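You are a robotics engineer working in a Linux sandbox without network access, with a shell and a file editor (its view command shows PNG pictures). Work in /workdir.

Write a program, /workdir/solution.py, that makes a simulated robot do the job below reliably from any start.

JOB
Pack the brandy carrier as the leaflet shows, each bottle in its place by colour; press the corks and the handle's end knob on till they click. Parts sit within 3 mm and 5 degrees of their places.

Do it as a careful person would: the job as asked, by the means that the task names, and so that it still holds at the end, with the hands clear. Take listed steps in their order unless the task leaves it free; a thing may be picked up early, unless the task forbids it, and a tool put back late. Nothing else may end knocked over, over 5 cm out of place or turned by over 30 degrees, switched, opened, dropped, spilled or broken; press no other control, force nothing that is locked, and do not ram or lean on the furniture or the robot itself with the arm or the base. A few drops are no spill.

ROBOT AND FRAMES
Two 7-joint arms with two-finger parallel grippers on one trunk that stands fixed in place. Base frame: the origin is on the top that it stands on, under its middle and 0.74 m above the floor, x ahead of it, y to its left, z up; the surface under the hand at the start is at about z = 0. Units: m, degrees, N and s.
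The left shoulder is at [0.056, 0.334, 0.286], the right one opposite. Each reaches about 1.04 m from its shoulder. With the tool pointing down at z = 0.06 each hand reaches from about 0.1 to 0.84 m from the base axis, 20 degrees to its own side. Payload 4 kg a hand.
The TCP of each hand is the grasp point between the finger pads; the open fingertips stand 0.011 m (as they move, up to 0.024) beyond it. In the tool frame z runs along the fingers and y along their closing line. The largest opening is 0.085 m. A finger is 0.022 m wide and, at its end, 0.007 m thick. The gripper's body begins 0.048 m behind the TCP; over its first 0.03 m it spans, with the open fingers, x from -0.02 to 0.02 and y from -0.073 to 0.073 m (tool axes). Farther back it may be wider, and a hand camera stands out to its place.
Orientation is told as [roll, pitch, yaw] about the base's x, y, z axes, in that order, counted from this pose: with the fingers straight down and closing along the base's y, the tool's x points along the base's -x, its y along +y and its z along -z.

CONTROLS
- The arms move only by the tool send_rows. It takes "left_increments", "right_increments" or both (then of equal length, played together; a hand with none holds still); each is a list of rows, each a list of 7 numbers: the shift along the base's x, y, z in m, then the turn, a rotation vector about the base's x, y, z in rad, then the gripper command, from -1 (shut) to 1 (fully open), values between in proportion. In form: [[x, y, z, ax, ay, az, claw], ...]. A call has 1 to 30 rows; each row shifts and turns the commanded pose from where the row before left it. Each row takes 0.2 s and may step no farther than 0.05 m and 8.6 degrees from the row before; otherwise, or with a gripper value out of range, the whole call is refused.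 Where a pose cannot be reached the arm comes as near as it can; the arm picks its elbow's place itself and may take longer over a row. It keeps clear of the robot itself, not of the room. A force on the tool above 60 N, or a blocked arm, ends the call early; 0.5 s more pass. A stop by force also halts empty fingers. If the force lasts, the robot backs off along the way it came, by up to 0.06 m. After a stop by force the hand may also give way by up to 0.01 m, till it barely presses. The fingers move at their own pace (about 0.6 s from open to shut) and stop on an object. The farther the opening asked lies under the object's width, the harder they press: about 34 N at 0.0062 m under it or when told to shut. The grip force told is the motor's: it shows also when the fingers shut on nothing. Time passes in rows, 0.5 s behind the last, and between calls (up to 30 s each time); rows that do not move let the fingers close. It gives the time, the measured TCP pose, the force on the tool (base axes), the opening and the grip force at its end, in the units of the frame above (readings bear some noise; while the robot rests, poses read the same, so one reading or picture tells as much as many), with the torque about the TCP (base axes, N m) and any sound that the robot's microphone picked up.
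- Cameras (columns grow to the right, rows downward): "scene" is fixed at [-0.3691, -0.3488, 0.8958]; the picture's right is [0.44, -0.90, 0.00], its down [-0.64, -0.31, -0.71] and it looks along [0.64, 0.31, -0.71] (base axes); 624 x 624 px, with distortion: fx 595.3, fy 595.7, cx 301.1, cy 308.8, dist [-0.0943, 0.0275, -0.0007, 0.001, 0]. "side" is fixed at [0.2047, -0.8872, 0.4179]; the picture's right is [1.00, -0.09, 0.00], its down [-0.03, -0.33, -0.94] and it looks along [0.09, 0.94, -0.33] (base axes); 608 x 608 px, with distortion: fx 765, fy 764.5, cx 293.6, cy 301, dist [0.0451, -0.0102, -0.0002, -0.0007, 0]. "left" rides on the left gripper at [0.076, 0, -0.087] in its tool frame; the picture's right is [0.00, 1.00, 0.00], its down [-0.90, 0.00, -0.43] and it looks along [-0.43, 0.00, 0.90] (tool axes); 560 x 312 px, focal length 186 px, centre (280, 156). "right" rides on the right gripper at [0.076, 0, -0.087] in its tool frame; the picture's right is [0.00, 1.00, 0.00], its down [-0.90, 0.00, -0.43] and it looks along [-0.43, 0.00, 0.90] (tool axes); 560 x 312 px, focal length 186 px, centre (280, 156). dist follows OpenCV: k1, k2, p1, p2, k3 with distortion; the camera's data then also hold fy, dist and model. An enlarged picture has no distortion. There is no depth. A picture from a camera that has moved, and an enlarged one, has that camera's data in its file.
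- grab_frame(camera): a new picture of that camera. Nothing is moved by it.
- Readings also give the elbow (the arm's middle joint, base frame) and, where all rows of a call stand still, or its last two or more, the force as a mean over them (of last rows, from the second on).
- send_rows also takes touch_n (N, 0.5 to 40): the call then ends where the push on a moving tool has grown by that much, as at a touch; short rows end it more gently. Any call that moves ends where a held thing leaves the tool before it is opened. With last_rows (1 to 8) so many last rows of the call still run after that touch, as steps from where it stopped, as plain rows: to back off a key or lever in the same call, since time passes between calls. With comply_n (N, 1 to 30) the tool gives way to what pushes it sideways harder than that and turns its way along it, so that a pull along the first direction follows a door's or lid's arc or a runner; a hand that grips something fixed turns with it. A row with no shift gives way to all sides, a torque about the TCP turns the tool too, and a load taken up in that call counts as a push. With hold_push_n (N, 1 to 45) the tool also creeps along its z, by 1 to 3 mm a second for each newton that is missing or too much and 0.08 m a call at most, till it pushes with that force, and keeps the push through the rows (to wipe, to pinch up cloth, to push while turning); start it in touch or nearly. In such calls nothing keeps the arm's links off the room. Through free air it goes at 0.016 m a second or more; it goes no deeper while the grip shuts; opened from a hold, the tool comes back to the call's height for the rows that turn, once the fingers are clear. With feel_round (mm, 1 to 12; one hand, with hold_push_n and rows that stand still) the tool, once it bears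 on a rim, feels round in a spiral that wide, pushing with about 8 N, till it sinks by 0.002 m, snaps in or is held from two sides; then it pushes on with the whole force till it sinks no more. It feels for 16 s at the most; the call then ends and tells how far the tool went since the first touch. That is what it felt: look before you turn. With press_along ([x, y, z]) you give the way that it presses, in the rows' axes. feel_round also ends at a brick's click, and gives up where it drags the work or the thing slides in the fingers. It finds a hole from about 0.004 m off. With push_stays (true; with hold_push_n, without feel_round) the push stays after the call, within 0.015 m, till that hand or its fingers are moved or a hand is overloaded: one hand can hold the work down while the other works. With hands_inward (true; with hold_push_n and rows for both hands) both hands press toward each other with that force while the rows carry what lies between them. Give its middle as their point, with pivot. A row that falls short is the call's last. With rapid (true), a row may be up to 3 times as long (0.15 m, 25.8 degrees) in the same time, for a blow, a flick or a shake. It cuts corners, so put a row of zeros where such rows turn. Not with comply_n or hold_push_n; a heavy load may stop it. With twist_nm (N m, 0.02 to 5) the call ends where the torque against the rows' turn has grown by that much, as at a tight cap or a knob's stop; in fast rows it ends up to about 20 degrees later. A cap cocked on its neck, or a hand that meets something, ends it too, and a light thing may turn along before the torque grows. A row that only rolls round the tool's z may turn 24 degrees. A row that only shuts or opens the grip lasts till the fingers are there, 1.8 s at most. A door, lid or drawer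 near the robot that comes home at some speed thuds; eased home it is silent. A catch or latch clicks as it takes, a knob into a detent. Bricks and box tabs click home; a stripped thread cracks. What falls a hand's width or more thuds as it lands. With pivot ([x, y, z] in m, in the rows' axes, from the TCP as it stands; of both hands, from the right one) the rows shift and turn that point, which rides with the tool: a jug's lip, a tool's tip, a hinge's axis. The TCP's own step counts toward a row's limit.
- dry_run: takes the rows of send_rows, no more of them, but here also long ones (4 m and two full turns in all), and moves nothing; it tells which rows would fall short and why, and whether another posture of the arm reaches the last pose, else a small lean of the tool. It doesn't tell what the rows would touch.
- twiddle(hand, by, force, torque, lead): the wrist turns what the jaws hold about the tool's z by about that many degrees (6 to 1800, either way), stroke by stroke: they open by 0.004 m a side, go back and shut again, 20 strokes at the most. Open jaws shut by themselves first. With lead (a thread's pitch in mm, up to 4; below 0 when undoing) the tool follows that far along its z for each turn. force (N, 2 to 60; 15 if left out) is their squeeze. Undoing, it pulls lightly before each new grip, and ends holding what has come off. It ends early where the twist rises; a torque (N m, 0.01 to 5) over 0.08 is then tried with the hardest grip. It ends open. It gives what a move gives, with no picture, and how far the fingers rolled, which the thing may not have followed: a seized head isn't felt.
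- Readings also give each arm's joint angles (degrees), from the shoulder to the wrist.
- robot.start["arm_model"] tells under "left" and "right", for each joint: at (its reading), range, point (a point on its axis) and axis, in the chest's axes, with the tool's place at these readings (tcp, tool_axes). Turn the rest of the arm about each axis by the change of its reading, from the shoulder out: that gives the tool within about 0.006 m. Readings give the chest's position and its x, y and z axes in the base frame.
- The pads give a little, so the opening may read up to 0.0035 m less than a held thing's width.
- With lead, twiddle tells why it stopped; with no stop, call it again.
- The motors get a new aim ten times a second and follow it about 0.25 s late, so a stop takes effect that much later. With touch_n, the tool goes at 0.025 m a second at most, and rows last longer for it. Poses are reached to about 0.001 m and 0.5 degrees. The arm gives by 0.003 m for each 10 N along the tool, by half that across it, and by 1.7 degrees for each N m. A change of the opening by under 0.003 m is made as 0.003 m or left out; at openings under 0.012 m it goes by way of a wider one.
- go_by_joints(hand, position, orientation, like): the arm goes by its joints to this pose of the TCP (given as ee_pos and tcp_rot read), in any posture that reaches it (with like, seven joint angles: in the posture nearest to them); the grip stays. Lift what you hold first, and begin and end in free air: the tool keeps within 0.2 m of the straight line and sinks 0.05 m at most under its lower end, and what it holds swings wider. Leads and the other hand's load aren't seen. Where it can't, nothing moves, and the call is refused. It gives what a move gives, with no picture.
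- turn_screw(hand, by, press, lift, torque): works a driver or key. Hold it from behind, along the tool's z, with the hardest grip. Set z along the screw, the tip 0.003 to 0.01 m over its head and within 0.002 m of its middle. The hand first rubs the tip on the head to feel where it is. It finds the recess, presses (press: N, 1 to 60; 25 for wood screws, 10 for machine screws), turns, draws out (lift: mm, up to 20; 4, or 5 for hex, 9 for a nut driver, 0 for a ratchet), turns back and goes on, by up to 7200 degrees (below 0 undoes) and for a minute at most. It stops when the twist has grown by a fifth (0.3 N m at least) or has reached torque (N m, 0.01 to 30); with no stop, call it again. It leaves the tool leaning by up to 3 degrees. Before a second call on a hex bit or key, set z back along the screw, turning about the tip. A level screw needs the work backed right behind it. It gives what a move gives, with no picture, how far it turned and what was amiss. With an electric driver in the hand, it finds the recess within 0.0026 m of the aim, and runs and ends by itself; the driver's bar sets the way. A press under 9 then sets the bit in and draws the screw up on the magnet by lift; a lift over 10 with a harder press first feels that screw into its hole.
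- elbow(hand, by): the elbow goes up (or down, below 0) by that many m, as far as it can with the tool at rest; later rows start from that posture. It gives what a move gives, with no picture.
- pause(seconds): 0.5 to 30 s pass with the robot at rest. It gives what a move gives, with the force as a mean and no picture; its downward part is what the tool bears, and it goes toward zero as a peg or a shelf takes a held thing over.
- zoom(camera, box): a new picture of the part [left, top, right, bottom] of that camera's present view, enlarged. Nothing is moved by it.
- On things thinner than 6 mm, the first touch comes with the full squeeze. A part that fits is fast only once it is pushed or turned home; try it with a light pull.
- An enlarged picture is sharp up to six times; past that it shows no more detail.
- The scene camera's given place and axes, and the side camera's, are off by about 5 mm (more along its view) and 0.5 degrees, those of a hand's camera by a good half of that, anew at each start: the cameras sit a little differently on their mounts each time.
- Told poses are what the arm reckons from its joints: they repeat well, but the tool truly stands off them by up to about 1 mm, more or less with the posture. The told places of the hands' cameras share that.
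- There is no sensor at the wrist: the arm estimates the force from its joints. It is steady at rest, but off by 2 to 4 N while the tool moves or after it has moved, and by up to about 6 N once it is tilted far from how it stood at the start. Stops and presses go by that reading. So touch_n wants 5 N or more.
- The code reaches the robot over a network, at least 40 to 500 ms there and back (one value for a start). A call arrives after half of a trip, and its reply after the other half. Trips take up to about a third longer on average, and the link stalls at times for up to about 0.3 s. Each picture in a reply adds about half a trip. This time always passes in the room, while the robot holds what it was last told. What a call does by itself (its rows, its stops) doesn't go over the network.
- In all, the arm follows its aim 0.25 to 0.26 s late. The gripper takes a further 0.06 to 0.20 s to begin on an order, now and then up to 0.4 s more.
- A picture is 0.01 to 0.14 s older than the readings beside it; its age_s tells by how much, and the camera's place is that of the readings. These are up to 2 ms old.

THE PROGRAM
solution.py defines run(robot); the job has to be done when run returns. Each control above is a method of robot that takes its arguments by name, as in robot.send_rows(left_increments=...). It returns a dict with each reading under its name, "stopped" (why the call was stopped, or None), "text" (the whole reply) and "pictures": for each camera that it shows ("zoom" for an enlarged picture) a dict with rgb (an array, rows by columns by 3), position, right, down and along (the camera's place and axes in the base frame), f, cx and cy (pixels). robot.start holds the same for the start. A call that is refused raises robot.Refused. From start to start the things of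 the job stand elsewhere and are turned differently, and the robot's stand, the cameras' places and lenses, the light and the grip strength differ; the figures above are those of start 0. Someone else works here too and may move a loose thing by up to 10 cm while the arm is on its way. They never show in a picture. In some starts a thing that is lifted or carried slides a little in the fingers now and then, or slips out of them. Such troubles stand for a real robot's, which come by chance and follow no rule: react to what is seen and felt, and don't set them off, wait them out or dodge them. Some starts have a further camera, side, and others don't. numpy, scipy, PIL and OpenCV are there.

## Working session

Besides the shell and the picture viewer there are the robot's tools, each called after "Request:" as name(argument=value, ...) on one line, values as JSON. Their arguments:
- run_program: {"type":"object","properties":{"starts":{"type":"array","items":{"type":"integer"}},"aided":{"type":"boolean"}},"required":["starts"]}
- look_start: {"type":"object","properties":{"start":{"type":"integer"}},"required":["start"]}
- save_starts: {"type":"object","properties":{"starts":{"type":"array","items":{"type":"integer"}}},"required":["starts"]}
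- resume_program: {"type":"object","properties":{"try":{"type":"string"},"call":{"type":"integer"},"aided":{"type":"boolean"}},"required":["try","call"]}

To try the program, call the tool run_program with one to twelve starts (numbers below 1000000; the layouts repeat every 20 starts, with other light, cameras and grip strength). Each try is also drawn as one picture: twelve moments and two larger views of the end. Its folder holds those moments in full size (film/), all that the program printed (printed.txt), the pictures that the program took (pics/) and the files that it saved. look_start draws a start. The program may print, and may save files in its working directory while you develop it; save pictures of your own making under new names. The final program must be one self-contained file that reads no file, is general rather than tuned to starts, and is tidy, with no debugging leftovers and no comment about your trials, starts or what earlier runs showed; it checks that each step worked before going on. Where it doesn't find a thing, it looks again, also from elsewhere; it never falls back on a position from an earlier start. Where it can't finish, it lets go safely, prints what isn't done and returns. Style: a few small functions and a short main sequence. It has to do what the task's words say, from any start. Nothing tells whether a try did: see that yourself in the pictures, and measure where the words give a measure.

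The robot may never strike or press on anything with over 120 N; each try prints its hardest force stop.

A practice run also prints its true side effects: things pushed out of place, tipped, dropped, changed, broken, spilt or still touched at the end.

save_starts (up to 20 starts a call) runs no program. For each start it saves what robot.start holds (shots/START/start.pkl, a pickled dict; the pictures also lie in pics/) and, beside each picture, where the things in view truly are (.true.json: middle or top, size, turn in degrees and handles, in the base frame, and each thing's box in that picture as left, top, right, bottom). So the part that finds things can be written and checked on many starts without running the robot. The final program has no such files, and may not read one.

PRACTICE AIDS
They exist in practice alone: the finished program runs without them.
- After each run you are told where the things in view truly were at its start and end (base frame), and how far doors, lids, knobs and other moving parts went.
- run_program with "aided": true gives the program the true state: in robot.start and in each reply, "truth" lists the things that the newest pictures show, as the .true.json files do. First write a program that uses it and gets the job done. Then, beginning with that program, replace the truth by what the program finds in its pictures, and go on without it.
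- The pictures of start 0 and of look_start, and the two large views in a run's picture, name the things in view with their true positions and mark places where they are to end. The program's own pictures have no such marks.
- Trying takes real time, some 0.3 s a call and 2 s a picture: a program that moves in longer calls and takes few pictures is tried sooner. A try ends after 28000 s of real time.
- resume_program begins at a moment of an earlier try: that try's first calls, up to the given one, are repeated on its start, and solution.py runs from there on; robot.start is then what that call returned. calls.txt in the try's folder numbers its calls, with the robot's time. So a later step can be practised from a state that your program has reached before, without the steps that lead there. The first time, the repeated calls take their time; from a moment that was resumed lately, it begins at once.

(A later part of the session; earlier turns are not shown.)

```bash
cd /workdir; cat solution.py | sed -n 1,480p
```

```text
"""Packs the brandy carrier: divider cards, bottles, corks, handle rod and end knob.

Lengths are in mm and angles in degrees; a pose is a 4 x 4 matrix. Things are found by their
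colours in views from above, and placed exactly by fitting their outlines to enlarged pictures.
"""
import copy
import functools
import itertools
from collections import namedtuple

import cv2
import numpy as np
from scipy.optimize import least_squares
from scipy.spatial.transform import Rotation


class Trouble(Exception):
    """A step did not go as planned."""


# ---------------------------------------------------------------- poses


def shift(x=0.0, y=0.0, z=0.0):
    pose = np.eye(4)
    pose[:3, 3] = x, y, z
    return pose


def turn(x=0.0, y=0.0, z=0.0):
    """The pose turned by this rotation vector."""
    pose = np.eye(4)
    pose[:3, :3] = cv2.Rodrigues(np.radians([x, y, z]).astype(float))[0]
    return pose


def nudge(six):
    """The pose for a shift and a rotation vector."""
    return shift(*six[:3]) @ turn(*six[3:])


def difference(start, end):
    """The shift and the rotation vector, in base axes, that lead from one pose to the other."""
    rotation = Rotation.from_matrix(end[:3, :3] @ start[:3, :3].T)
    return np.r_[end[:3, 3] - start[:3, 3], rotation.as_rotvec(degrees=True)]


def apply(pose, points):
    return np.asarray(points) @ pose[:3, :3].T + pose[:3, 3]


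def inverse(pose):
    return np.linalg.inv(pose)


def length(vectors):
    return np.linalg.norm(vectors, axis=-1)


def unit(vectors):
    return vectors / (length(vectors)[..., None] + 1e-9)


def cross(a, b):
    return np.array([a[1] * b[2] - a[2] * b[1], a[2] * b[0] - a[0] * b[2], a[0] * b[1] - a[1] * b[0]])


def bearing(vector):
    return np.degrees(np.arctan2(vector[1], vector[0]))


def wrap(angle):
    return (angle + 180) % 360 - 180


def pointing(heading, tilt=0.0):
    """The tool pointing down, its camera toward heading; with tilt the fingers lead that way."""
    return turn(z=heading) @ turn(x=180) @ turn(y=tilt)


# ---------------------------------------------------------------- shapes


def span(x, y, z):
    """A box, as its lowest and highest corner, from its ranges; a single r stands for -r..r."""
    return np.array([(-r, r) if np.isscalar(r) else sorted(r) for r in (x, y, z)], float).T


def grid(*axes):
    return np.array(list(itertools.product(*axes)), float)


def ring(radius, z, count=32):
    angles = np.linspace(0, 2 * np.pi, count + 1)
    return np.c_[radius * np.cos(angles), radius * np.sin(angles), np.full(count + 1, z)]


def rectangle(x, y, z):
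    (x0, y0, _), (x1, y1, _) = span(x, y, 0)
    return np.array([[x0, y0, z], [x1, y0, z], [x1, y1, z], [x0, y1, z], [x0, y0, z]])


def frame(x, y, z):
    """The edges of a box."""
    low, high = (rectangle(x, y, level) for level in z)
    return [low, high, *np.stack([low[:4], high[:4]], axis=1)]


class Shape:
    """A solid of boxes and of a profile [(radius, z), ...] turned about z.
    Its edges (polylines) and its colours ({colour: points}) show a camera where it is."""

    def __init__(self, boxes=(), profile=(), edges=(), colours=None):
        self.boxes, self.edges, self.colours = list(boxes), list(edges), colours
        self.cones = [(low, high) for low, high in zip(profile, profile[1:]) if high[1] > low[1]]
        corners = np.concatenate(self.boxes + [span(r, r, (z, z)) for r, z in profile])
        self.bounds = np.array([corners.min(axis=0), corners.max(axis=0)])
        self.middle, self.corners = self.bounds.mean(axis=0), grid(*self.bounds.T)
        self.size = length(self.bounds[1] - self.bounds[0])

    def distance(self, points):
        """Roughly how far the points lie outside the solid (inside: below 0)."""
        gaps = [np.maximum(low - points, points - high) for low, high in self.boxes]
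        radius, z = length(points[:, :2]), points[:, 2]
        for (r0, z0), (r1, z1) in self.cones:
            gaps.append(np.c_[radius - np.interp(z, (z0, z1), (r0, r1)), np.maximum(z0 - z, z - z1)])
        return np.min([length(np.maximum(gap, 0)) + np.minimum(gap.max(axis=1), 0) for gap in gaps], axis=0)

    def skin(self, spacing):
        """Points all over the surface."""
        points = []
        for low, high in self.boxes:
            block = grid(*(np.linspace(a, b, int((b - a) / spacing) + 2) for a, b in zip(low, high)))
            points.append(block[((block == low) | (block == high)).any(axis=1)])
        for low, high in self.cones:
            for radius, z in np.linspace(low, high, int((high[1] - low[1]) / spacing) + 2):
                points.append(ring(radius, z, int(2 * np.pi * radius / spacing) + 4))
        return np.concatenate(points)

    def outline(self, eye):
        """Points on the edges and on the contours seen from eye, and the lines' directions there."""
        lines = list(self.edges)
        for (r0, z0), (r1, z1) in self.cones:
            cosine = (r0 + (r1 - r0) * (eye[2] - z0) / (z1 - z0)) / length(eye[:2])
            for side in (-1, 1) if abs(cosine) < 1 else ():
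                spin = turn(z=bearing(eye) + side * np.degrees(np.arccos(cosine)))
                lines.append(apply(spin, [[r0, 0, z0], [r1, 0, z1]]))
        spacing = np.clip(self.size / 60, 0.8, 3)
        pieces = [np.linspace(a, b, int(length(b - a) / spacing) + 2)
                  for line in lines for a, b in zip(line, line[1:])]
        starts, ends = np.concatenate([p[:-1] for p in pieces]), np.concatenate([p[1:] for p in pieces])
        return (starts + ends) / 2, unit(ends - starts)


class Thing:
    """A shape that stands somewhere."""

    def __init__(self, shape, pose):
        self.shape, self.pose = shape, pose

    def middle(self):
        return apply(self.pose, self.shape.middle)

    def distance(self, points, most):
        """How far the points lie from the thing, told up to `most`."""
        corners = apply(self.pose, self.shape.corners)
        gaps = np.full(points.shape[:-1], float(most))
        near = np.flatnonzero(gaps.size and cv2.inRange(points.reshape(1, -1, 3), corners.min(axis=0) - most, corners.max(axis=0) + most))
        if len(near):
            gaps.flat[near] = np.minimum(self.shape.distance(apply(inverse(self.pose), points.reshape(-1, 3)[near])), most)
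        return gaps


# ---------------------------------------------------------------- the parts, the room and the hand

FLOOR, RIM, POST_TOP, HOLE = 8, 58, 169, 152    # heights in the carrier; its plum logo faces -y
SIDES = (-1, 1)

CARRIER = Shape(
    boxes=[span(74, 49.4, (0, FLOOR)), span(66, 1.5, (0, RIM))]
    + [span(74, (43.5 * s, 49.4 * s), (0, RIM)) for s in SIDES]
    + [span((66 * s, 74 * s), 49.4, (0, RIM)) for s in SIDES]
    + [span((66 * s, 74 * s), 14, (0, POST_TOP)) for s in SIDES],
    edges=frame(74, 49.4, (0, RIM)) + [rectangle(66, 43.5, RIM), rectangle(66, 1.5, RIM)]
    + [edge for s in SIDES for edge in frame((66 * s, 74 * s), 14, (RIM, POST_TOP))[1:]]
    + [apply(shift(z=HOLE) @ turn(y=90), ring(6.7, x, 20)) for x in (-74, -66, 66, 74)],
    colours={"wood": np.r_[grid((-66, -22, 22, 66), (-43, 0, 43), (8, 52)), grid((-70, 70), (0,), (90, 125, 160))]})
HALF_CARD = np.array([(0, 1.5, 25), (1.8, 1.5, 25), (1.8, 1.5, 5), (5, 1.5, 0), (42, 1.5, 0), (43, 1.5, 4),
                      (43, 1.5, 50), (0, 1.5, 50)])
CARD = Shape(boxes=[span(43, 1.5, (0, 50))],
             edges=[*(HALF_CARD * (s, t, 1) for s in SIDES for t in SIDES),
                    *(grid((43 * s,), np.linspace(-1.2, 1.2, 16), (50,)) for s in SIDES)],
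             colours={"card": grid((-39, -24, -8, 8, 24, 39), (0,), (4, 25, 46)),
                      "not card": np.r_[grid((-50, 50), (0,), (4, 25, 46)), grid((-39, -13, 13, 39), (0,), (-7, 57))]})
BOTTLE = Shape(profile=[(20, 0), (20.2, 22), (20.2, 70), (20, 77), (18.5, 82), (10.7, 96.5), (10.6, 118)],
               edges=[ring(20.2, 22), ring(20.2, 70), ring(18.5, 82), ring(10.7, 112), ring(10.6, 118)],
               colours={"label": np.r_[ring(16, 30, 8), ring(16, 60, 8), ring(12, 85, 8), [[0, 0, 100]]]})
CORK = Shape(profile=[(4.5, 0), (6.8, 4), (7, 14.5), (11.85, 14.5), (11.85, 25)],
             edges=[ring(4.5, 0, 16), ring(11.85, 14.5), ring(11.85, 25)],
             colours={"brown": np.r_[ring(9, 16, 5), ring(8, 23, 4)], "cork": np.r_[ring(8, 18, 6), ring(0, 7, 2)]})
KNOB = Shape(profile=[(10.85, 0), (10.85, 19), (8, 22)], edges=[ring(10.85, 0), ring(6.9, 0), ring(10.85, 19), ring(8, 22)],
             colours={"brown": np.r_[ring(6, 5, 6), ring(6, 16, 6)]})
ROD = Shape(profile=[(8, 0), (11, 3), (11, 20), (6, 20), (6, 179), (4.4, 181)],
            edges=[ring(8, 0), ring(11, 3), ring(11, 20), ring(6, 179, 72), ring(4.4, 181, 16)],
            colours={"brown": ring(5, 10, 4), "wood": grid((0,), (0,), range(30, 180, 12))})

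# The fixed rail that offers rod and knob, the stand of the cards and the plate beside them.
RACK_TOP = 18
RACK = Shape(
    boxes=[span(x, y, (-30, top)) for x, y, top in (
        (19, (-85, 185), 8), (19, (-58, -48), 24), (19, (60, 70), 24), (19, (155, 173), 17),
        *(((-133, -30), between, RACK_TOP) for between in ((55, 75), (75, 125), (125, 145))),
        ((-257, -171), (42, 178), RACK_TOP))],
    colours={"dark": np.r_[grid((-14, 14), range(-70, 180, 30), (8,)), grid((-120, -45), (100,), (18,)),
                           grid((-250, -214, -178), (48, 85, 135, 172), (18,))],
             "wood": np.r_[grid((0,), range(-60, 90, 20), (26,)), grid((-110, -81, -52), (75, 125), (45,))]})
LEAFLET_LEAN = turn(y=30)
LEAFLET = Shape(boxes=[span((-6, 10), 215, (-5, 302)), span((0, 110), 180, (0, 200))],
                colours={"ink": np.r_[grid((0,), (-175, -150, -120, -92), (18, 44, 70)), grid((0,), (-18, 2, 20), (30, 55)),
                                      grid((0,), (140, 2, -134), (116, 205))],
                         "paper": np.r_[grid((0,), (-200, -70, -45, 50, 90), (25, 60)), grid((0,), (-180, -70, 70), (125,)),
                                        grid((0,), (-134, 0), (98, 170))]})

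SHOULDER = np.array([60, 330, 286])
ROOM = [Thing(Shape(boxes=[span(2000, 2000, (-100, 0))]), shift()),
        Thing(Shape(boxes=[span((-145, 75), 34, (70, 120))], profile=[(52, 0), (52, 100), (24, 100), (24, 900)]), shift()),
        *(Thing(Shape(profile=[(50, 0), (50, 200), (75, 200), (75, 340)]), shift(60, 330 * s)) for s in SIDES)]

# The hand camera's nominal place in the tool frame, and edges of the open hand in its view.
CAMERA = shift(76.2, 0.1, -86.7) @ turn(y=-25.48) @ turn(z=90)
HAND_EDGES = np.array([
    [[-10.8, 42.5, -24.5], [-10.7, 42.5, 3.5]], [[-5, 42.5, 11.2], [5, 42.5, 11.2]],
    [[10.5, 45, 8.5], [10.5, 49.3, 8.5]], [[11, 44.5, -26], [11, 48.3, -26]],
    [[11.15, 49, -22], [11.15, 49, -2]], [[7.1, 55.85, -21], [7.15, 55.8, -11]],
    [[9.6, 8.2, -47.65], [9.6, 14.4, -47.65]], [[10, 6.65, -48.2], [10, 0.85, -49.8]],
    [[10.5, 15.3, -49.25], [10.5, 15.35, -51.5]]])
OPEN_HAND = Shape(boxes=[span(1, 1, 1)], edges=[*HAND_EDGES, *HAND_EDGES * [1, -1, 1]])
WRIST = Shape(boxes=[span(20, 38, (-80, -48)), span((66, 100), 16, (-118, -84)), span((30, 80), 8, (-135, -105)),
                     span((0, 82), 47, (-185, -140)), span((-62, -30), 25, (-138, -88))],
              profile=[(48, -340), (48, -140), (42, -135), (40, -75)])


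def fingertip(opening):
    """How far the fingertips stand beyond the TCP."""
    return min(np.sqrt(57.2 ** 2 - (opening / 2 - 4.9) ** 2) - 32, 24.5)


def fingers(opening):
    """The two fingers with their links, in the tool frame."""
    half, tip = opening / 2, fingertip(opening)
    knuckle = [np.interp(opening, (0, 42.5, 85), values) for values in ((55.2, 60.8, 62.1), (-63.5, -73.8, -87.3))]
    sections = [(x, half + y0, half + y1, tip + z0, tip + z1) for x, y0, y1, z0, z1 in
                ((11, 0, 7, -38, 0), (7.5, 0, 13.5, -38, -17), (20, 1, 14, -60, -39), (14, 7, 26, -58, -42))]
    sections += [(14, y - 5.5, y + 5.5, z - 5.5, z + 5.5) for y, z in np.linspace((half + 25.7, tip - 51), knuckle, 7)]
    sections += [(14, 14, knuckle[0] - 6, -90, knuckle[1])]
    return Shape(boxes=[span(x, (s * y0, s * y1), (z0, z1)) for x, y0, y1, z0, z1 in sections for s in SIDES])


@functools.lru_cache
def hand_points(opening):
    """Points all over the hand, with the room that each wants round it."""
    near, far = fingers(opening).skin(6), WRIST.skin(16)
    points = np.r_[near, far]
    return points, np.interp(-points[:, 2], (40, 50, 110, 200), (0, 2, 2, 8))


# ---------------------------------------------------------------- how each kind of part is handled

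HALF_TURNS = [shift(), turn(z=180)]
ANY_TURN = [turn(z=angle) for angle in range(0, 360, 15)]
ALONG_Y = turn(z=90) @ turn(y=90)       # as rod and knob lie on the rail

Hold = namedtuple("Hold", "drawback width pose")


def hold(drawback, width, place, tilt=0, depth=0, aside=0):
    """A way to hold a part: the tool leans by tilt, and its fingertips reach `depth` past this place on the part."""
    return Hold(drawback, width, place @ pointing(0, tilt) @ shift(aside, 0, depth - fingertip(width)))


def tilted(*tilts):
    return [turn(y=tilt) for tilt in tilts]


def settled(shape, pose, within=5):
    """The pose, let down on the table if it is within this distance of it."""
    lowest = apply(pose, shape.skin(6))[:, 2].min()
    return shift(z=-lowest) @ pose if lowest < within else pose


def resting(shape, rest, spacing=20):
    """The poses, one for each heading, in which the shape stands over the origin when it is turned by `rest`."""
    pose = settled(shape, rest @ shift(*-shape.middle))
    alike = shape.cones and abs(rest[2, 2]) > 0.999
    return [turn(z=heading) @ pose for heading in np.arange(0, 360, 360 if alike else spacing)]


def lying_anyhow(shape):
    """Poses over the origin that sample all the ways in which the shape may lean."""
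    spacing = min(1300 // shape.size, 22.5)
    return [pose for tilt in np.arange(0, 181, spacing) for spin in np.arange(0, 1 if shape.cones else 180, spacing)
            for pose in resting(shape, turn(y=tilt) @ turn(z=spin), spacing / max(np.sin(np.radians(tilt)), 0.1))]


# A card does not stand on end by itself: the poses in which it leans on a corner of the carrier.
LEANING = [shift(74 * s, 49.4 * t, RIM) @ turn(z=bearing((t, -s)) + swing) @ shift(aside, 3) @ turn(x=6) @ shift(z=-RIM) @ pose
           for s, t, swing, aside in grid(SIDES, SIDES, (-25, 0, 25), (-12, 12)) for pose in resting(CARD, turn(y=90), 180)]

# holds:  how the fingers may take it, and slack: how much wider they like to come for it;
# spins:  turns that leave it the same, and rests: those in which it rests on the table;
# above:  its pose, counted from its seat, from where it comes down;
# legs:   the runs of such poses that lead it home, each of them aimed anew;
# beyond: how far past its seat it is pushed to feel it, and short: how far before its seat it may stop;
# clicks: whether it is then pressed on; hands: those that may put it in.
Kind = namedtuple("Kind", "shape holds slack spins rests above legs beyond short clicks hands",
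                  defaults=((), 6, 4, False, ("left", "right")))

CORNER_FIRST = [shift(x, 0, z) @ turn(y=tilt)
                for x, z, tilt in ((-2, 58, 3), (-2, 50, 3), (2, 49.5, 3), (2.5, 44, 3), (2, 38, 0), (2, 0, 0))]
KINDS = {
    "carrier": Kind(CARRIER, [hold(0, 8, shift(70 * s, 0, 142) @ turn(z=90 * t)) for s in SIDES for t in SIDES],
                    24, [shift()], (), shift(z=30)),
    "card": Kind(CARD, [*(hold(abs(tilt - 15) / 15, 3, shift(x, 0, 40), tilt, 8)
                          for x, tilt in ((-20, 15), (-19, 20), (-18, 25), (20, -15), (18, -25))),
                        *(hold(4, 3, shift(-19 * s, 0, z), tilt * s, 4) for z, tilt in ((45, 45), (5, 135)) for s in SIDES),
                        *(hold(4, 50, shift(-22 * s, 0, 25) @ turn(x=90 * t), tilt * s, depth)
                          for tilt, depth in ((0, 4), (45, -5.5)) for s in SIDES for t in SIDES)],
                 24, HALF_TURNS, [turn(x=90), *tilted(0, 90)], shift(z=176), [CORNER_FIRST]),
    "bottle": Kind(BOTTLE, [*(hold(((tilt - 5) / 25) ** 2, 21.2, shift(z=108), tilt, 10 - abs(tilt) / 8)
                              for tilt in range(-40, 41, 10)),
                            *(hold(3, 40.4, shift(z=58), tilt * s, 10) for tilt in (45, 90) for s in SIDES)],
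                   24, ANY_TURN, tilted(0, 90), shift(z=176), [[shift(z=58), shift()]]),
    "cork": Kind(CORK, [*(hold(((tilt - 8) / 25) ** 2, 24, shift(z=20), tilt, 7 - abs(tilt) / 11)
                          for tilt in (-45, *range(-40, 41, 10), 45)),
                        *(hold(2, 24, shift(z=20), tilt * s, 5) for tilt in (65, 90) for s in SIDES),
                        *(hold(2, 24, shift(z=20), 135 * s, 0.5, -6 * s) for s in SIDES)],
                 24, ANY_TURN, tilted(0, 64.3, 90, 180), shift(z=71), [[shift(z=20), shift()]], short=7, clicks=True),
    "rod": Kind(ROD, [*(hold(abs(tilt + 120) / 20 + (7 - depth) / 2, 22, shift(z=8.5 - depth / 2), tilt, depth)
                        for depth in (7, 4) for tilt in (-120, -115, -110)),
                      *(hold(4, 12, shift(z=z), 90 * s, 4) for z in (50, 85, 120) for s in SIDES)],
                24, HALF_TURNS, tilted(91.8), shift(43, 0, -171),
                [[shift(z=-z) for z in leg] for leg in ((171, 153), (153, 120, 90, 60, 31), (31, 13), (13, 0))],
                beyond=0, hands=("right",)),
    "knob": Kind(KNOB, [hold(abs(tilt - 90) / 15, 22, shift(z=13.5), tilt * s, max(4.5 - abs(tilt - 90) / 8, 2))
                        for tilt in (90, 82, 75, 45, 135) for s in SIDES],
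                 12, ANY_TURN, tilted(90, 0, 180), shift(43, 0, 22), [[shift(z=22), shift()]],
                 beyond=2, clicks=True, hands=("left",))}


class Part(Thing):
    """A part of the job, with its seat on the part that takes it. Its pose is None while it is not known."""

    def __init__(self, name, base=None, seat=None):
        self.name, self.kind, self.base, self.seat = name, KINDS[name.split()[-1]], base, seat
        super().__init__(self.kind.shape, None)
        self.colours = {name.split()[0] if colour == "label" else colour: points
                        for colour, points in self.shape.colours.items()}
        self.rests = [pose for rest in self.kind.rests for pose in resting(self.shape, rest)]
        self.packed = self.clicked = False
        self.rough = False      # whether its pose is only known from afar
        self.home = None        # where it was last taken from
        self.handler = None     # the arm that put it in, and that tool's pose counted from its seat

    def goal(self):
        return self.base.pose @ self.seat

    def way_in(self):
        """The direction in which it goes home."""
        return self.goal()[:3, 2] * -np.sign(self.kind.legs[0][0][2, 3])

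    def done(self):
        return self.packed and self.clicked >= self.kind.clicks


def leaflet_steps(carrier):
    """The parts in the leaflet's order: cards, back row, front row, corks, rod, knob."""
    cells = zip(("red", "black", "blue", "purple", "yellow", "green"), grid((22.5, -22.5), (-45, 0, 45)))
    bottles = [Part(f"{colour} bottle", carrier, shift(x, y, FLOOR)) for colour, (y, x) in cells]
    return [*(Part(f"{side} card", carrier, shift(22.5 * s, 0, FLOOR) @ turn(z=90))
              for side, s in zip(("left", "right"), SIDES)),
            *bottles,
            *(Part(f"{bottle.name}'s cork", bottle, shift(z=105.5)) for bottle in bottles),
            Part("handle rod", carrier, shift(94.5, 0, HOLE) @ turn(y=-90)),
            Part("end knob", carrier, shift(-74, 0, HOLE) @ turn(y=-90))]


# ---------------------------------------------------------------- fitting outlines to pictures


class View:
    """A picture with the pose of its camera and the hand that may hide part of it."""

    def __init__(self, picture, pose, hand=()):
        self.rgb, self.pose, self.hand = picture["rgb"], pose, list(hand)
        self.focal, self.centre = picture["f"], np.array([picture["cx"], picture["cy"]]) - 0.5
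        self.size = np.array(self.rgb.shape[1::-1])
        self.lab = cv2.cvtColor(self.rgb.astype(np.float32) / 255, cv2.COLOR_RGB2Lab)

    def pixels(self, points):
        local = apply(inverse(self.pose), points)
        return self.centre + self.focal * local[..., :2] / np.maximum(local[..., 2:], 1)

    def share(self, mask, points):
        """The share of the points that lie in the mask."""
        return sample(mask.astype(np.float32), self.pixels(points)[None]).mean()

    def shows(self, points, things):
        """Which points lie in the picture, with none of the things in front of them."""
        pixels = self.pixels(points)
        shown = ((pixels > 2) & (pixels < self.size - 3)).all(axis=1)
        toward = self.pose[:3, 3] - points
        steps = np.minimum(np.arange(1.5, length(toward).max(), 2), np.maximum(length(toward)[:, None] - 45, 1.5))
        rays = points[:, None] + unit(toward)[:, None] * steps[..., None]
        for thing in things:
            shown[shown] = (thing.distance(rays[shown], 0) > -0.2).all(axis=1)
        return shown


def sample(image, pixels):
    return cv2.remap(image, pixels.astype(np.float32), None, cv2.INTER_LINEAR)


class Trace:
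    """The visible outline of a thing in one view, and the picture's edges near it."""

    def __init__(self, view, thing, others):
        points, directions = thing.shape.outline(apply(inverse(thing.pose), view.pose[:3, 3]))
        shown = view.shows(apply(thing.pose, points), [thing, *others, *view.hand])
        self.view, self.points, self.directions = view, points[shown], directions[shown]
        depth = length(apply(thing.pose, self.points) - view.pose[:3, 3])
        self.scale = np.median(depth) / view.focal if shown.any() else 1    # mm a pixel

    def project(self, pose):
        return self.view.pixels(apply(pose, self.points))

    def normals(self, pose):
        along = self.view.pixels(apply(pose, self.points + 0.1 * self.directions)) - self.project(pose)
        return unit(along[:, ::-1] * [1, -1])

    def match(self, pose_for, amounts, changes, blur):
        """How well the outline lies on edges after each of these small changes of the amounts."""
        pixels, normals = self.project(pose_for(amounts)), self.normals(pose_for(amounts)).astype(np.float32)
        slopes = np.array([self.project(pose_for(amounts + step)) - pixels for step in 0.1 * np.eye(6)]) / 0.1
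        sigma = max(blur / self.scale, 1)
        image = cv2.GaussianBlur(self.view.lab, (0, 0), sigma)
        down, right = (2.5 * sigma * part for part in np.gradient(image, axis=(0, 1)))
        tensor = np.dstack([(right * right).sum(2), 2 * (right * down).sum(2), (down * down).sum(2)])
        found = sample(tensor, pixels + np.tensordot(changes, slopes, 1))
        across = np.einsum("kni,ni->kn", found, normals[:, [0, 0, 1]] * normals[:, [0, 1, 1]])
        contrast = np.sqrt(np.maximum(across, 0))
        return (contrast / (contrast + 20)).sum(axis=1)

    def latch(self, pose, window):
        """Notes the sharpest edge within `window` of each point."""
        pixels, self.across = self.project(pose), self.normals(pose)
        reach = int(window / self.scale) + 2
        steps = np.arange(-reach - 1, reach + 2)
        strips = sample(cv2.GaussianBlur(self.view.lab, (0, 0), 0.9),
                        pixels[:, None] + self.across[:, None] * steps[:, None])
        contrast = length(strips[:, 2:] - strips[:, :-2])
        before, peak, after = contrast[:, :-2], contrast[:, 1:-1], contrast[:, 2:]
        rating = peak * ((peak >= before) & (peak > after)) * (1 - 0.6 * (steps[2:-2] / reach) ** 2)
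        best = np.arange(len(pixels)), rating.argmax(axis=1)
        fraction = (before - after)[best] / np.minimum(2 * (before + after - 2 * peak)[best], -1e-6)
        self.edges = pixels + self.across * (steps[2:-2][best[1]] + np.clip(fraction, -0.5, 0.5))[:, None]
        self.found = rating[best] > 2.5

    def misses(self, pose):
        """How far the points are from their edges, in mm."""
        return (((self.project(pose) - self.edges) * self.across).sum(axis=1) * self.scale)[self.found]


def fit(thing, views, play, pivot=None, others=(), tolerance=0.2):
    """The pose that lays the thing's outline on the views' edges, and the share of it that then does.
    It may have shifted along and turned about the pivot's axes (or its own) by the six amounts of play."""
    pivot = thing.pose if pivot is None else pivot
    local = inverse(pivot) @ thing.pose

    def pose_for(amounts):
        return pivot @ nudge(amounts * play) @ local
```

```bash
cd /workdir; cat solution.py | sed -n 480,960p
```

```text
        return pivot @ nudge(amounts * play) @ local

    def trace(amounts):
        traces = [Trace(view, Thing(thing.shape, pose_for(amounts)), others) for view in views]
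        return [trace for trace in traces if len(trace.points) > 8]

    random, amounts = np.random.default_rng(0), np.zeros(6)
    traces = trace(amounts)
    for share in (1, 0.4, 0.15) if traces else ():
        tries = share * random.uniform(-1, 1, (2500, 6)) * random.uniform(0.4, 1, (2500, 1)) * np.sign(play)
        score = sum(trace.match(pose_for, amounts, tries, share * max(play[:3]) / 5) for trace in traces)
        amounts = amounts + tries[np.argmax(score * (1 - 0.02 * length(amounts + tries) ** 2))]
    traces = trace(amounts)
    if not traces:
        return thing.pose, 0
    count = sum(len(trace.points) for trace in traces)

    def residuals(values):
        misses = np.concatenate([trace.misses(pose_for(values)) for trace in traces]) / tolerance
        return np.r_[misses / (1 + misses ** 2) ** 0.35 * np.sqrt(80 / count), 2 * values]

    for window in (1.2, 0.8, 0.5):
        for trace in traces:
            trace.latch(pose_for(amounts), window)
        amounts = least_squares(residuals, amounts, max_nfev=8).x
    hits = sum((np.abs(t.misses(pose_for(amounts))) < 0.2 + 0.5 * t.scale).sum() for t in traces)
    return pose_for(amounts), hits / count


# ---------------------------------------------------------------- finding things by colour

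TABLE = span((-80, 780), (-540, 740), 0)    # where things are sought,
CELL, BORDER = 4, 65                        # on a raster of such cells, with so many more all round
LEVELS = 0, FLOOR, RACK_TOP, RIM            # heights of all that a part may fall on


def colour_masks(rgb):
    """Which pixels have which colour, with the table taken as white."""
    rgb = rgb.astype(np.float32)
    bright, spread = rgb.max(axis=2), np.ptp(rgb, axis=2)
    pale = (spread < 0.2 * bright) & (bright >= np.median(bright))
    white = np.median(rgb[pale], axis=0) if pale.any() else np.float32(190)
    hue, saturation, value = cv2.split(cv2.cvtColor(rgb / white, cv2.COLOR_RGB2HSV))

    def hues(low, high, least_saturation=0.33, least_value=0.1):
        return ((hue - low) % 360 < high - low) & (saturation > least_saturation) & (value > least_value)

    grey, card, ink = (saturation < 0.35) | (np.abs(hue - 225) < 40), hues(24, 38), hues(-40, 90, 0.25, 0.05)
    return {"red": hues(-20, 12), "brown": hues(14, 29.5), "wood": hues(28.5, 42), "yellow": hues(43, 60, 0.55, 0.4),
            "green": hues(90, 150), "blue": hues(200, 230, 0.55, 0.35), "purple": hues(250, 300),
            "dark": grey & (value < 0.58), "black": value < 0.25, "cork": hues(14, 40),
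            "card": card, "not card": ~card, "ink": ink, "paper": ~ink}


class Survey:
    """Views of the table from several sides, in which things are sought by colour outside what is known."""

    def __init__(self, views, known, area=TABLE):
        self.views, self.masks, self.layers = views, [colour_masks(view.rgb) for view in views], {}
        self.corner, self.cells = area[0, :2], (np.ptp(area, axis=0)[:2] // CELL).astype(int)
        self.open = [np.ones(view.rgb.shape[:2], np.float32) for view in views]
        for view, pixels in zip(views, self.open):
            for thing in view.hand + known:
                self.paint_out(thing, view, pixels)

    @staticmethod
    def paint_out(thing, view, pixels):
        shape = thing.shape
        for piece in [Shape(boxes=[box]) for box in shape.boxes] + [Shape(profile=cone) for cone in shape.cones]:
            points = apply(thing.pose, piece.skin(15))
            points = points[apply(inverse(view.pose), points)[:, 2] > 20]
            if len(points):
                hull = cv2.convexHull(view.pixels(points).round().astype(np.int32))
                cv2.fillConvexPoly(pixels, hull, 0)
                cv2.polylines(pixels, [hull], True, 0, 2)

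    def layer(self, colour, z):
        """For each cell at this height, about the share of the views that see the colour there."""
        (x, y), sums = self.corner - CELL * BORDER, 0
        plane = np.array([[CELL, 0, x], [0, CELL, y], [0, 0, z], [0, 0, 1]])
        for view, masks, pixels in zip(self.views, self.masks, self.open):
            lens = np.array([[view.focal, 0, view.centre[0]], [0, view.focal, view.centre[1]], [0, 0, 1]])
            sums += cv2.warpPerspective(np.dstack([masks[colour] * pixels, pixels]), lens @ inverse(view.pose)[:3] @ plane,
                                        self.cells + 2 * BORDER, flags=cv2.INTER_LINEAR | cv2.WARP_INVERSE_MAP)
        return sums[..., 0] / (sums[..., 1] + 1)

    def rank(self, colours, poses):
        """Each of the poses shifted over the area to where the coloured points fit best, and how well; the best first."""
        finds = []
        for pose in poses:
            total = []
            for colour, points in colours.items():
                for x, y, z in np.round(apply(pose, points) / CELL).astype(int).tolist():
                    if (colour, z) not in self.layers:
                        self.layers[colour, z] = self.layer(colour, z * CELL)
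                    total.append(self.layers[colour, z][BORDER + y:, BORDER + x:][:self.cells[1], :self.cells[0]])
            _, score, _, cell = cv2.minMaxLoc(cv2.GaussianBlur(sum(total) / len(total), (0, 0), 0.7))
            finds.append((shift(*self.corner + CELL * np.array(cell)) @ pose, score))
        return sorted(finds, key=lambda found: -found[1])

    def confirms(self, colours, pose):
        """Whether each colour is seen at a fair share of its points."""
        return all(np.mean([view.share(masks[colour], apply(pose, points)) for view, masks in zip(self.views, self.masks)]) > 0.3
                   for colour, points in colours.items())

    def find(self, name, shape, poses, least):
        pose, score = self.rank(shape.colours, poses)[0]
        if score < least:
            raise Trouble(f"the {name} is not to be seen")
        return pose


# ---------------------------------------------------------------- the arms

UPPER_ARM, FOREARM, HAND = 420.8, 314.3, 309.7


def off_shoulder(tool):
    """The tool's pose, moved aside as far as the nearer shoulder needs at that height."""
    away = tool[:2, 3] - SHOULDER[:2] * (1, np.sign(tool[1, 3]))
    return shift(*unit(away) * max(np.interp(tool[2, 3], (130, 230), (70, 145)) - length(away), 0)) @ tool


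def raised(tool, *heights):
    return [off_shoulder(shift(z=height) @ tool) for height in heights]


class Arm:
    """One arm with its gripper and its hand camera."""

    def __init__(self, robot, side):
        self.robot, self.side, self.sign = robot, side, 1 if side == "left" else -1
        self.shoulder = SHOULDER * [1, self.sign, 1]
        self.rest = shift(260, 490 * self.sign, 380) @ pointing(40 * self.sign, 10)
        self.camera = CAMERA            # where the camera truly sits on the tool
        self.bias = np.zeros(3)         # the camera's reckoning of the TCP less the arm's
        self.lift = 0                   # what its reckoning of heights lacks
        self.claw, self.heard = 1, ""
        self.part = self.hold = None    # the part in the fingers and how it was taken
        self.grasp = None               # its pose in the tool frame
        self.mishaps = []               # poses at which something went wrong
        self.note(robot.start)

    def note(self, reply):
        self.reply, self.opening = reply, 1000 * self.read("grip_width", reply)
        self.pose = shift(*1000 * self.read("ee_pos", reply) + self.bias)
        self.pose[:3, :3] = Rotation.from_euler("xyz", self.read("tcp_rot", reply), degrees=True).as_matrix()
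        self.pose = self.pose @ turn(y=180)
        self.load()

    def read(self, name, reply=None):
        return np.array((reply or self.reply)[f"{self.side}_{name}"])

    def hand(self):
        return [Thing(fingers(self.opening), self.pose), Thing(WRIST, self.pose)]

    def load(self):
        """The part in the fingers, placed where the hand now is."""
        if self.part is None:
            return []
        self.part.pose = self.pose @ self.grasp
        return [self.part]

    def posture(self, pose):
        """The elbow's place and the wrist's three angles, with the elbow straight above; None out of reach."""
        wrist = apply(pose, [0, 0, -HAND])
        ray = wrist - self.shoulder
        reach = length(ray)
        past_mast = abs(cross(self.shoulder, wrist)[2]) / length(ray[:2]) if self.sign * wrist[1] < 0 else np.inf
        if not 270 < reach < 715 or past_mast < 80:
            return None
        rise = np.arcsin(ray[2] / reach) + np.arccos((UPPER_ARM ** 2 + reach ** 2 - FOREARM ** 2) / (2 * UPPER_ARM * reach))
        facing = turn(z=bearing(ray))
        elbow = self.shoulder + apply(facing, [UPPER_ARM * np.cos(rise), 0, UPPER_ARM * np.sin(rise)])
        forearm, side, x, z = unit(wrist - elbow), facing[:3, 1], pose[:3, 0], pose[:3, 2]
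        hinge = unit(cross(forearm, z))
        angles = np.degrees([np.arctan2(cross(side, hinge) @ forearm, side @ hinge), np.arccos(forearm @ z),
                             np.arctan2(x @ hinge, x @ cross(z, hinge))])
        return (elbow, angles) if abs(angles[0]) < 90 and 15 < angles[1] < 111 and abs(angles[2]) < 160 else None

    def strain(self, pose):
        """How awkward the pose is for the arm; infinite out of reach, or unless the fingers close about level and from above."""
        posture = self.posture(pose) if abs(pose[2, 1]) < 0.3 and pose[2, 2] < -0.66 else None
        if posture is None:
            return np.inf
        reach = length(apply(pose, [0, 0, -HAND]) - self.shoulder)
        across = min(self.sign * pose[1, 3], 0)
        return (np.sum(((posture[1] - [0, 65, 0]) / [65, 48, 130]) ** 4) + ((reach - 492) / 195) ** 8
                + (across / 200) ** 2 + (pose[2, 1] / 0.07) ** 2
                + sum(4 * np.exp(-length(difference(pose, bad) / np.repeat([100, 25], 3)) ** 2) for bad in self.mishaps))

    def polar(self, pose):
        """The wrist's bearing and range from the shoulder, the TCP's height, and the tool's heading and tilt."""
        ray = apply(pose, [0, 0, -HAND]) - self.shoulder
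        heading, tilt = bearing(pose[:2, 1]) + 90, bearing([-pose[2, 2], pose[2, 0]])
        return np.array([bearing(ray), length(ray[:2]), pose[2, 3], wrap(heading - bearing(ray)), tilt])

    def arc(self, start, end, height, detour=None):
        """Level poses at this height that swing round the shoulder from above start to above end;
        with a detour, at that range."""
        corners = np.linspace(self.polar(start), self.polar(end), 4)
        if detour:
            corners[1:3, 0], corners[1:3, 1] = corners[::3, 0], detour
        steps = [np.linspace(a, b, int(np.max(np.abs(b - a) / [3, 25, np.inf, 7, 6])) + 2)[1:]
                 for a, b in zip(corners, corners[1:])]
        poses = [shift(*self.shoulder) @ turn(z=angle) @ shift(reach) @ pointing(heading, tilt) @ shift(z=HAND)
                 for angle, reach, _, heading, tilt in np.concatenate([corners[:1], *steps])]
        return [off_shoulder(shift(z=height - pose[2, 3]) @ pose) for pose in poses]

    def follow(self, poses, step=35, against=None, **options):
        """Moves through the poses in straight rows of `step` at most, and the arm `against` the opposite way.
        Tells why it stopped early, if it did."""
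        changes = []
        for start, end in zip([self.pose, *poses], poses):
            change = difference(start, end)
            count = int(max(length(change[:3]) / step, length(change[3:]) / 8)) + 1
            changes += [np.r_[change[:3] / 1000, np.radians(change[3:])] / count] * count
        movers = [(self, 1)] + [(against, -1)] * bool(against)
        for first in range(0, len(changes), 30):
            reply = self.robot.send_rows(**options, **{
                f"{arm.side}_increments": [[*sign * change, arm.claw] for change in changes[first:first + 30]]
                for arm, sign in movers})
            for arm, _ in movers:
                arm.note(reply)
            self.heard += reply["text"].partition("heard:")[2]
            if reply["stopped"] or "out of reach" in reply["text"]:
                return reply["stopped"] or "out of reach"
        return None

    def move(self, poses, **options):
        reason = self.follow(poses, **options)
        if reason:
            raise Trouble(f"the {self.side} hand stopped on its way: {reason}")

    def grip(self, opening):
        self.claw = min(opening / 42.5 - 1, 1)
        self.follow([self.pose])

    def grips(self):
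        """Whether the fingers stand as wide as the part that they should hold."""
        return self.part is not None and max(self.hold.width - 3.5, 1.2) < self.opening < self.hold.width + 1.5

    def raise_elbow(self):
        """Brings the elbow back up if it has wandered to the side."""
        posture = self.posture(self.pose)
        if posture is None or length(posture[0] - 1000 * self.read("elbow")) > 90:
            self.note(self.robot.elbow(hand=self.side, by=0.2))

    def unwind(self):
        """Rises and goes to the rest pose by the joints, so that the elbow stands straight above again."""
        self.follow(raised(self.pose, self.rest[2, 3] - self.pose[2, 3]))
        angles = Rotation.from_matrix((self.rest @ turn(y=180))[:3, :3]).as_euler("xyz", degrees=True)
        self.note(self.robot.go_by_joints(hand=self.side, position=list(self.rest[:3, 3] / 1000),
                                          orientation=list(angles), like=[-40, -15, 0, 110, 0, 75, 0]))

    def view(self, box=None):
        """A new picture from the hand camera, or of a part of its view, enlarged."""
        if box is None:
            picture = self.robot.grab_frame(camera=self.side)["pictures"][self.side]
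        else:
            picture = self.robot.zoom(camera=self.side, box=[int(edge) for edge in box])["pictures"]["zoom"]
        told = shift(*1000 * np.array(picture["position"]) + [0, 0, self.lift])
        told[:3, :3] = Rotation.from_matrix(np.c_[picture["right"], picture["down"], picture["along"]]).as_matrix()
        self.pose = told @ inverse(CAMERA)
        self.bias = self.pose[:3, 3] - 1000 * self.read("ee_pos")
        self.load()
        return View(picture, self.pose @ self.camera, self.hand())

    def look_at(self, thing):
        """A picture enlarged to the thing."""
        local = apply(inverse(self.pose @ self.camera) @ thing.pose, thing.shape.skin(20))
        pixels = np.clip(186.2 * local[:, :2] / np.maximum(local[:, 2:], 1), [-280, -156], [280, 156])
        low, high, full = pixels.min(axis=0) - 14, pixels.max(axis=0) + 14, np.array([280, 156])
        half = full * np.clip(np.max((high - low) / 2 / full), 1 / 6, 1)
        middle = full + np.clip((low + high) / 2, half - full, full - half)
        return self.view(np.r_[middle - half, middle + half])

    def calibrate(self, views):
        """Finds where the camera sits on the tool, from pictures of the open fingers."""
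        views = [View(dict(rgb=v.rgb, f=v.focal, cx=v.centre[0] + 0.5, cy=v.centre[1] + 0.5), shift()) for v in views]
        tool = inverse(CAMERA)
        for play in (10, 3):
            tool, share = fit(Thing(OPEN_HAND, tool), views, [play] * 3 + [1.2] * 3, tolerance=0.04)
        self.camera = inverse(tool)
        return share


# ---------------------------------------------------------------- what stands where

LOGO = grid(range(-14, 15, 4), (-49.6,), range(16, 41, 4))
YAWS = [turn(z=angle) for angle in range(0, 180, 4)]


class Scene:
    """What is known to stand where."""

    def __init__(self):
        self.rack, self.leaflet, self.carrier = Thing(RACK, None), Thing(LEAFLET, None), Part("carrier")
        self.parts = leaflet_steps(self.carrier)
        self.rod, self.knob = self.parts[-2:]

    def things(self, *but):
        things = *ROOM, self.rack, self.leaflet, self.carrier, *self.parts
        return [thing for thing in things if thing.pose is not None and thing not in but]

    def place(self, part, pose):
        """Notes the part's pose, and with it that of all that is packed on it."""
        part.pose, part.rough = pose, False
        for other in self.parts:
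            if other.packed and other.base is part:
                self.place(other, other.goal())

    def refit(self, part, views, *plays, pivot=None, least=0.4):
        """Corrects the part's pose from these views, if they show it there. A later, wider play must fit clearly better."""
        fits = [fit(part, views, play, pivot, self.things(part, ROOM[0])) for play in plays]
        pose, share = fits[np.argmax([share - 0.1 * index for index, (_, share) in enumerate(fits)])]
        if share >= least:
            self.place(part, pose)
        return share >= least

    def gap(self, part, pose):
        """How far the part would float above all else in this pose; below 0, how deep it would be sunk in something."""
        skin = apply(pose, part.shape.skin(6))
        return min(thing.distance(skin, 12).min() for thing in self.things(part))

    def survey(self, part, views, area=TABLE):
        """The views without the known things that the part could be taken for."""
        return Survey(views, self.things(part, ROOM[0], self.carrier if part.shape is BOTTLE else self.rack), area)

    def likely(self, part, survey, poses):
        """These poses where the part's colours fit best and something bears it, and how well they fit; the best first."""
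        ranking = survey.rank(part.colours, [shift(z=level) @ pose for pose in poses for level in LEVELS])
        yield from itertools.islice(((pose, score) for pose, score in ranking if -12 < self.gap(part, pose) < 5), 40)

    def find_loose(self, part, views):
        """Roughly finds a loose part, its usual way up unless another fits clearly better."""
        survey = self.survey(part, views)
        usual = survey.rank(part.colours, resting(part.shape, part.kind.rests[0]))[0]
        other = next(self.likely(part, survey, part.rests), usual)
        pose, score = other if other[1] > (1.1 + (25 / part.shape.size) ** 2) * usual[1] else usual
        part.pose, part.rough = pose if score > 0.2 else None, True

    def recognise(self, part, views):
        """Tells from close views how the part lies near its noted place; forgets that place if it is not there."""
        reach, others = part.shape.size / 2 + 25, self.things(part, ROOM[0])
        survey = self.survey(part, views, part.middle() + span(reach, reach, 0))

        def rate(guess, play):
            pose, share = fit(Thing(part.shape, guess), views, play, shift(*apply(guess, part.shape.middle)), others)
            shown = np.mean([view.shows(apply(pose, part.shape.skin(6)), others + view.hand) for view in views])
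            plausible = abs(self.gap(part, pose)) < 7 and survey.confirms(part.colours, pose)
            return share * min(shown / 0.6, 1) * plausible, pose

        found, least = None, 0.5
        for guesses, play in ((self.likely(part, survey, part.rests), (10, 10, 1, 0, 0, 12)),
                              ([(part.pose, 1)], (8, 8, 6, 4, 4, 4)),
                              (self.likely(part, survey, lying_anyhow(part.shape)), (8, 8, 8, 12, 12, 12))):
            share, pose = max((rate(guess, play) for guess, _ in guesses), key=lambda rated: rated[0], default=(0, None))
            if share > least:
                found, least = pose, share + 0.04
            if least > 0.86:
                break
        part.pose, part.rough = None if found is None else settled(part.shape, found), False

    def prefer_twin(self, part):
        """Lets a fallen part change roles with one just like it that still stands, and may be in its way."""
        for twin in self.parts:
            if (twin.kind is part.kind and twin.colours.keys() == part.colours.keys() and not twin.packed
                    and twin.pose is not None and part.pose[2, 2] < 0.99 < twin.pose[2, 2]):
                part.pose, part.rough, twin.pose, twin.rough = twin.pose, twin.rough, part.pose, part.rough

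    def find_fixtures(self, views):
        """Finds the rack with the parts that it offers, the carrier and the leaflet in views from above."""
        rack = Survey(views, ROOM[1:]).find("rack", RACK, [shift()], 0.4)
        self.rack.pose = rack @ shift(y=-3)
        offered = shift(-81, 72, 4), shift(-81, 122, 4), shift(0, -93.5, 26) @ ALONG_Y, shift(0, 152, 23.5) @ ALONG_Y
        for part, place in zip([*self.parts[:2], self.rod, self.knob], offered):
            part.pose = rack @ place
        self.carrier.pose = Survey(views, self.things(ROOM[0], self.carrier)).find("carrier", CARRIER, YAWS, 0.35)
        leans = [turn(z=angle) @ LEAFLET_LEAN for angle in range(-60, 91, 4)]
        self.leaflet.pose = Survey(views, self.things(ROOM[0])).find("leaflet", LEAFLET, leans, 0.5)

    def take_stock(self, views):
        """Finds the carrier, and the parts that are lost or have not been seen closely, in views from above."""
        if self.leaflet.pose is None:
            self.find_fixtures(views)
        for part in self.parts:
            if part.rough:
                part.pose = None
        packed = [part for part in self.parts if part.packed]
        pose = Survey(views, self.things(ROOM[0], self.carrier, *packed)).find("carrier", CARRIER, YAWS, 0.35)
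        self.place(self.carrier, pose if pose[:3, 0] @ self.carrier.pose[:3, 0] > 0 else pose @ turn(z=180))
        self.refit(self.carrier, views, (8, 8, 0, 0, 0, 8), least=0.2)
        for part in sorted(self.parts, key=lambda part: (part.shape is not BOTTLE, -part.shape.size)):
            if part.pose is None:
                self.find_loose(part, views)

    def face_logo(self, view):
        """Turns the carrier's frame so that -y is the side with the logo, if the view tells which that is."""
        masks = colour_masks(view.rgb)
        for near, far in itertools.permutations(HALF_TURNS):
            points = apply(self.carrier.pose @ near, LOGO)
            if view.shows(points, self.things() + view.hand).mean() > 0.8:
                purple, wood = (view.share(masks[colour], points) for colour in ("purple", "wood"))
                if purple > 0.2 or wood > 0.85:
                    self.carrier.pose = self.carrier.pose @ (near if purple > 0.2 else far)
                    return True
        return False


# ---------------------------------------------------------------- planning grips and ways

RELEASE_BY = 10     # how much wider than a part the fingers stand to leave it
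MIDDLE = np.array([400, 0, 10])     # of the part of the table that both hands reach

Move = namedtuple("Move", "cost arm hold spin goal", defaults=[None] * 4)


def room(cloud, poses, things, most):
    """How much room the cloud of points has from each of the things at these poses, told up to `most`."""
    points = np.concatenate([apply(pose, cloud[0]) for pose in poses])
    margins = np.tile(cloud[1], len(poses))
    return np.array([min((thing.distance(points, most + margins.max()) - margins).min(), most) for thing in things])


def easiest(arm, choices, opening, things):
    """Of lists of poses, each left upward from its last, the one with the least strain, crowding and hindered sight;
    as its cost and its index."""
    best, cloud = (np.inf, None), hand_points(round(opening))
    for strain, index in sorted((max(map(arm.strain, poses)), index) for index, poses in enumerate(choices)):
        if strain >= best[0]:
            break
        *_, last = poses = choices[index]
        gaps = room(cloud, poses + raised(last, 15, 35, 65, 110), things, 12)
        sight = np.linspace(apply(last, CAMERA[:3, 3]), apply(last, [12, 0, 0]), 30)
        cost = (strain + 3 * np.sum((1 - gaps / 12) ** 2) + 6 * np.sum(np.maximum(1 - gaps / 4, 0))
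                + 3 * any(thing.distance(sight, 3).min() < 3 for thing in things))
        if gaps.min() > 0.5 and cost < best[0]:
            best = cost, index
    return best


def route(arm, start, end, things, part=None, hold=None):
    """Poses that lead the hand and its load up, across and down, at the lowest height that clears the things."""
    points, margins = hand_points(round(arm.opening if part is None else hold.width))
    if part is not None:
        points = np.r_[points, apply(inverse(hold.pose), part.shape.skin(10))]
    cloud = points, np.r_[margins, np.zeros(len(points) - len(margins))]
    least = max(min(start[2, 3], end[2, 3]), 210 if part is None else min(end[2, 3], 310))
    for height, detour in *itertools.product(np.arange(least, 460, 20), (None, 300, 420, 540)), (380, 190):
        poses = arm.arc(start, end, height, detour)
        if all(map(arm.posture, poses)) and room(cloud, poses, things, 15).min() >= 14:
            return [poses[0], *poses, poses[-1], end]
    return None


def least_costs(starts, ends):
    """From each of the starts to each of the ends, the cost of the best hold that suits both."""
    return np.array([[min((picks[key][0] + puts[key][0] for key in picks if key in puts), default=np.inf)
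                      for puts in ends] for picks in starts])


class Planner:
    """Chooses the arm, the hold and the place for the next move of a part."""

    def __init__(self, scene, arms, part):
        self.arms, self.part, self.things = arms, part, scene.things(part)

    def reaches(self, places, arms, slack):
        """For each arm and hold that can have the part at these places: the cost, the part's spin, and the places."""
        kind, found = self.part.kind, {}
        for number, hold in enumerate(kind.holds):
            choices = [[off_shoulder(place @ spin @ hold.pose) for place in places] for spin in kind.spins]
            for arm in arms:
                cost, index = easiest(arm, choices, hold.width + slack, self.things)
                if index is not None:
                    found[arm, number] = cost + hold.drawback / 2, kind.spins[index], places
        return found

    def standing(self, pose):
        return self.reaches([shift(z=height) @ pose for height in (180, 45, 0)], self.arms, self.part.kind.slack)
```

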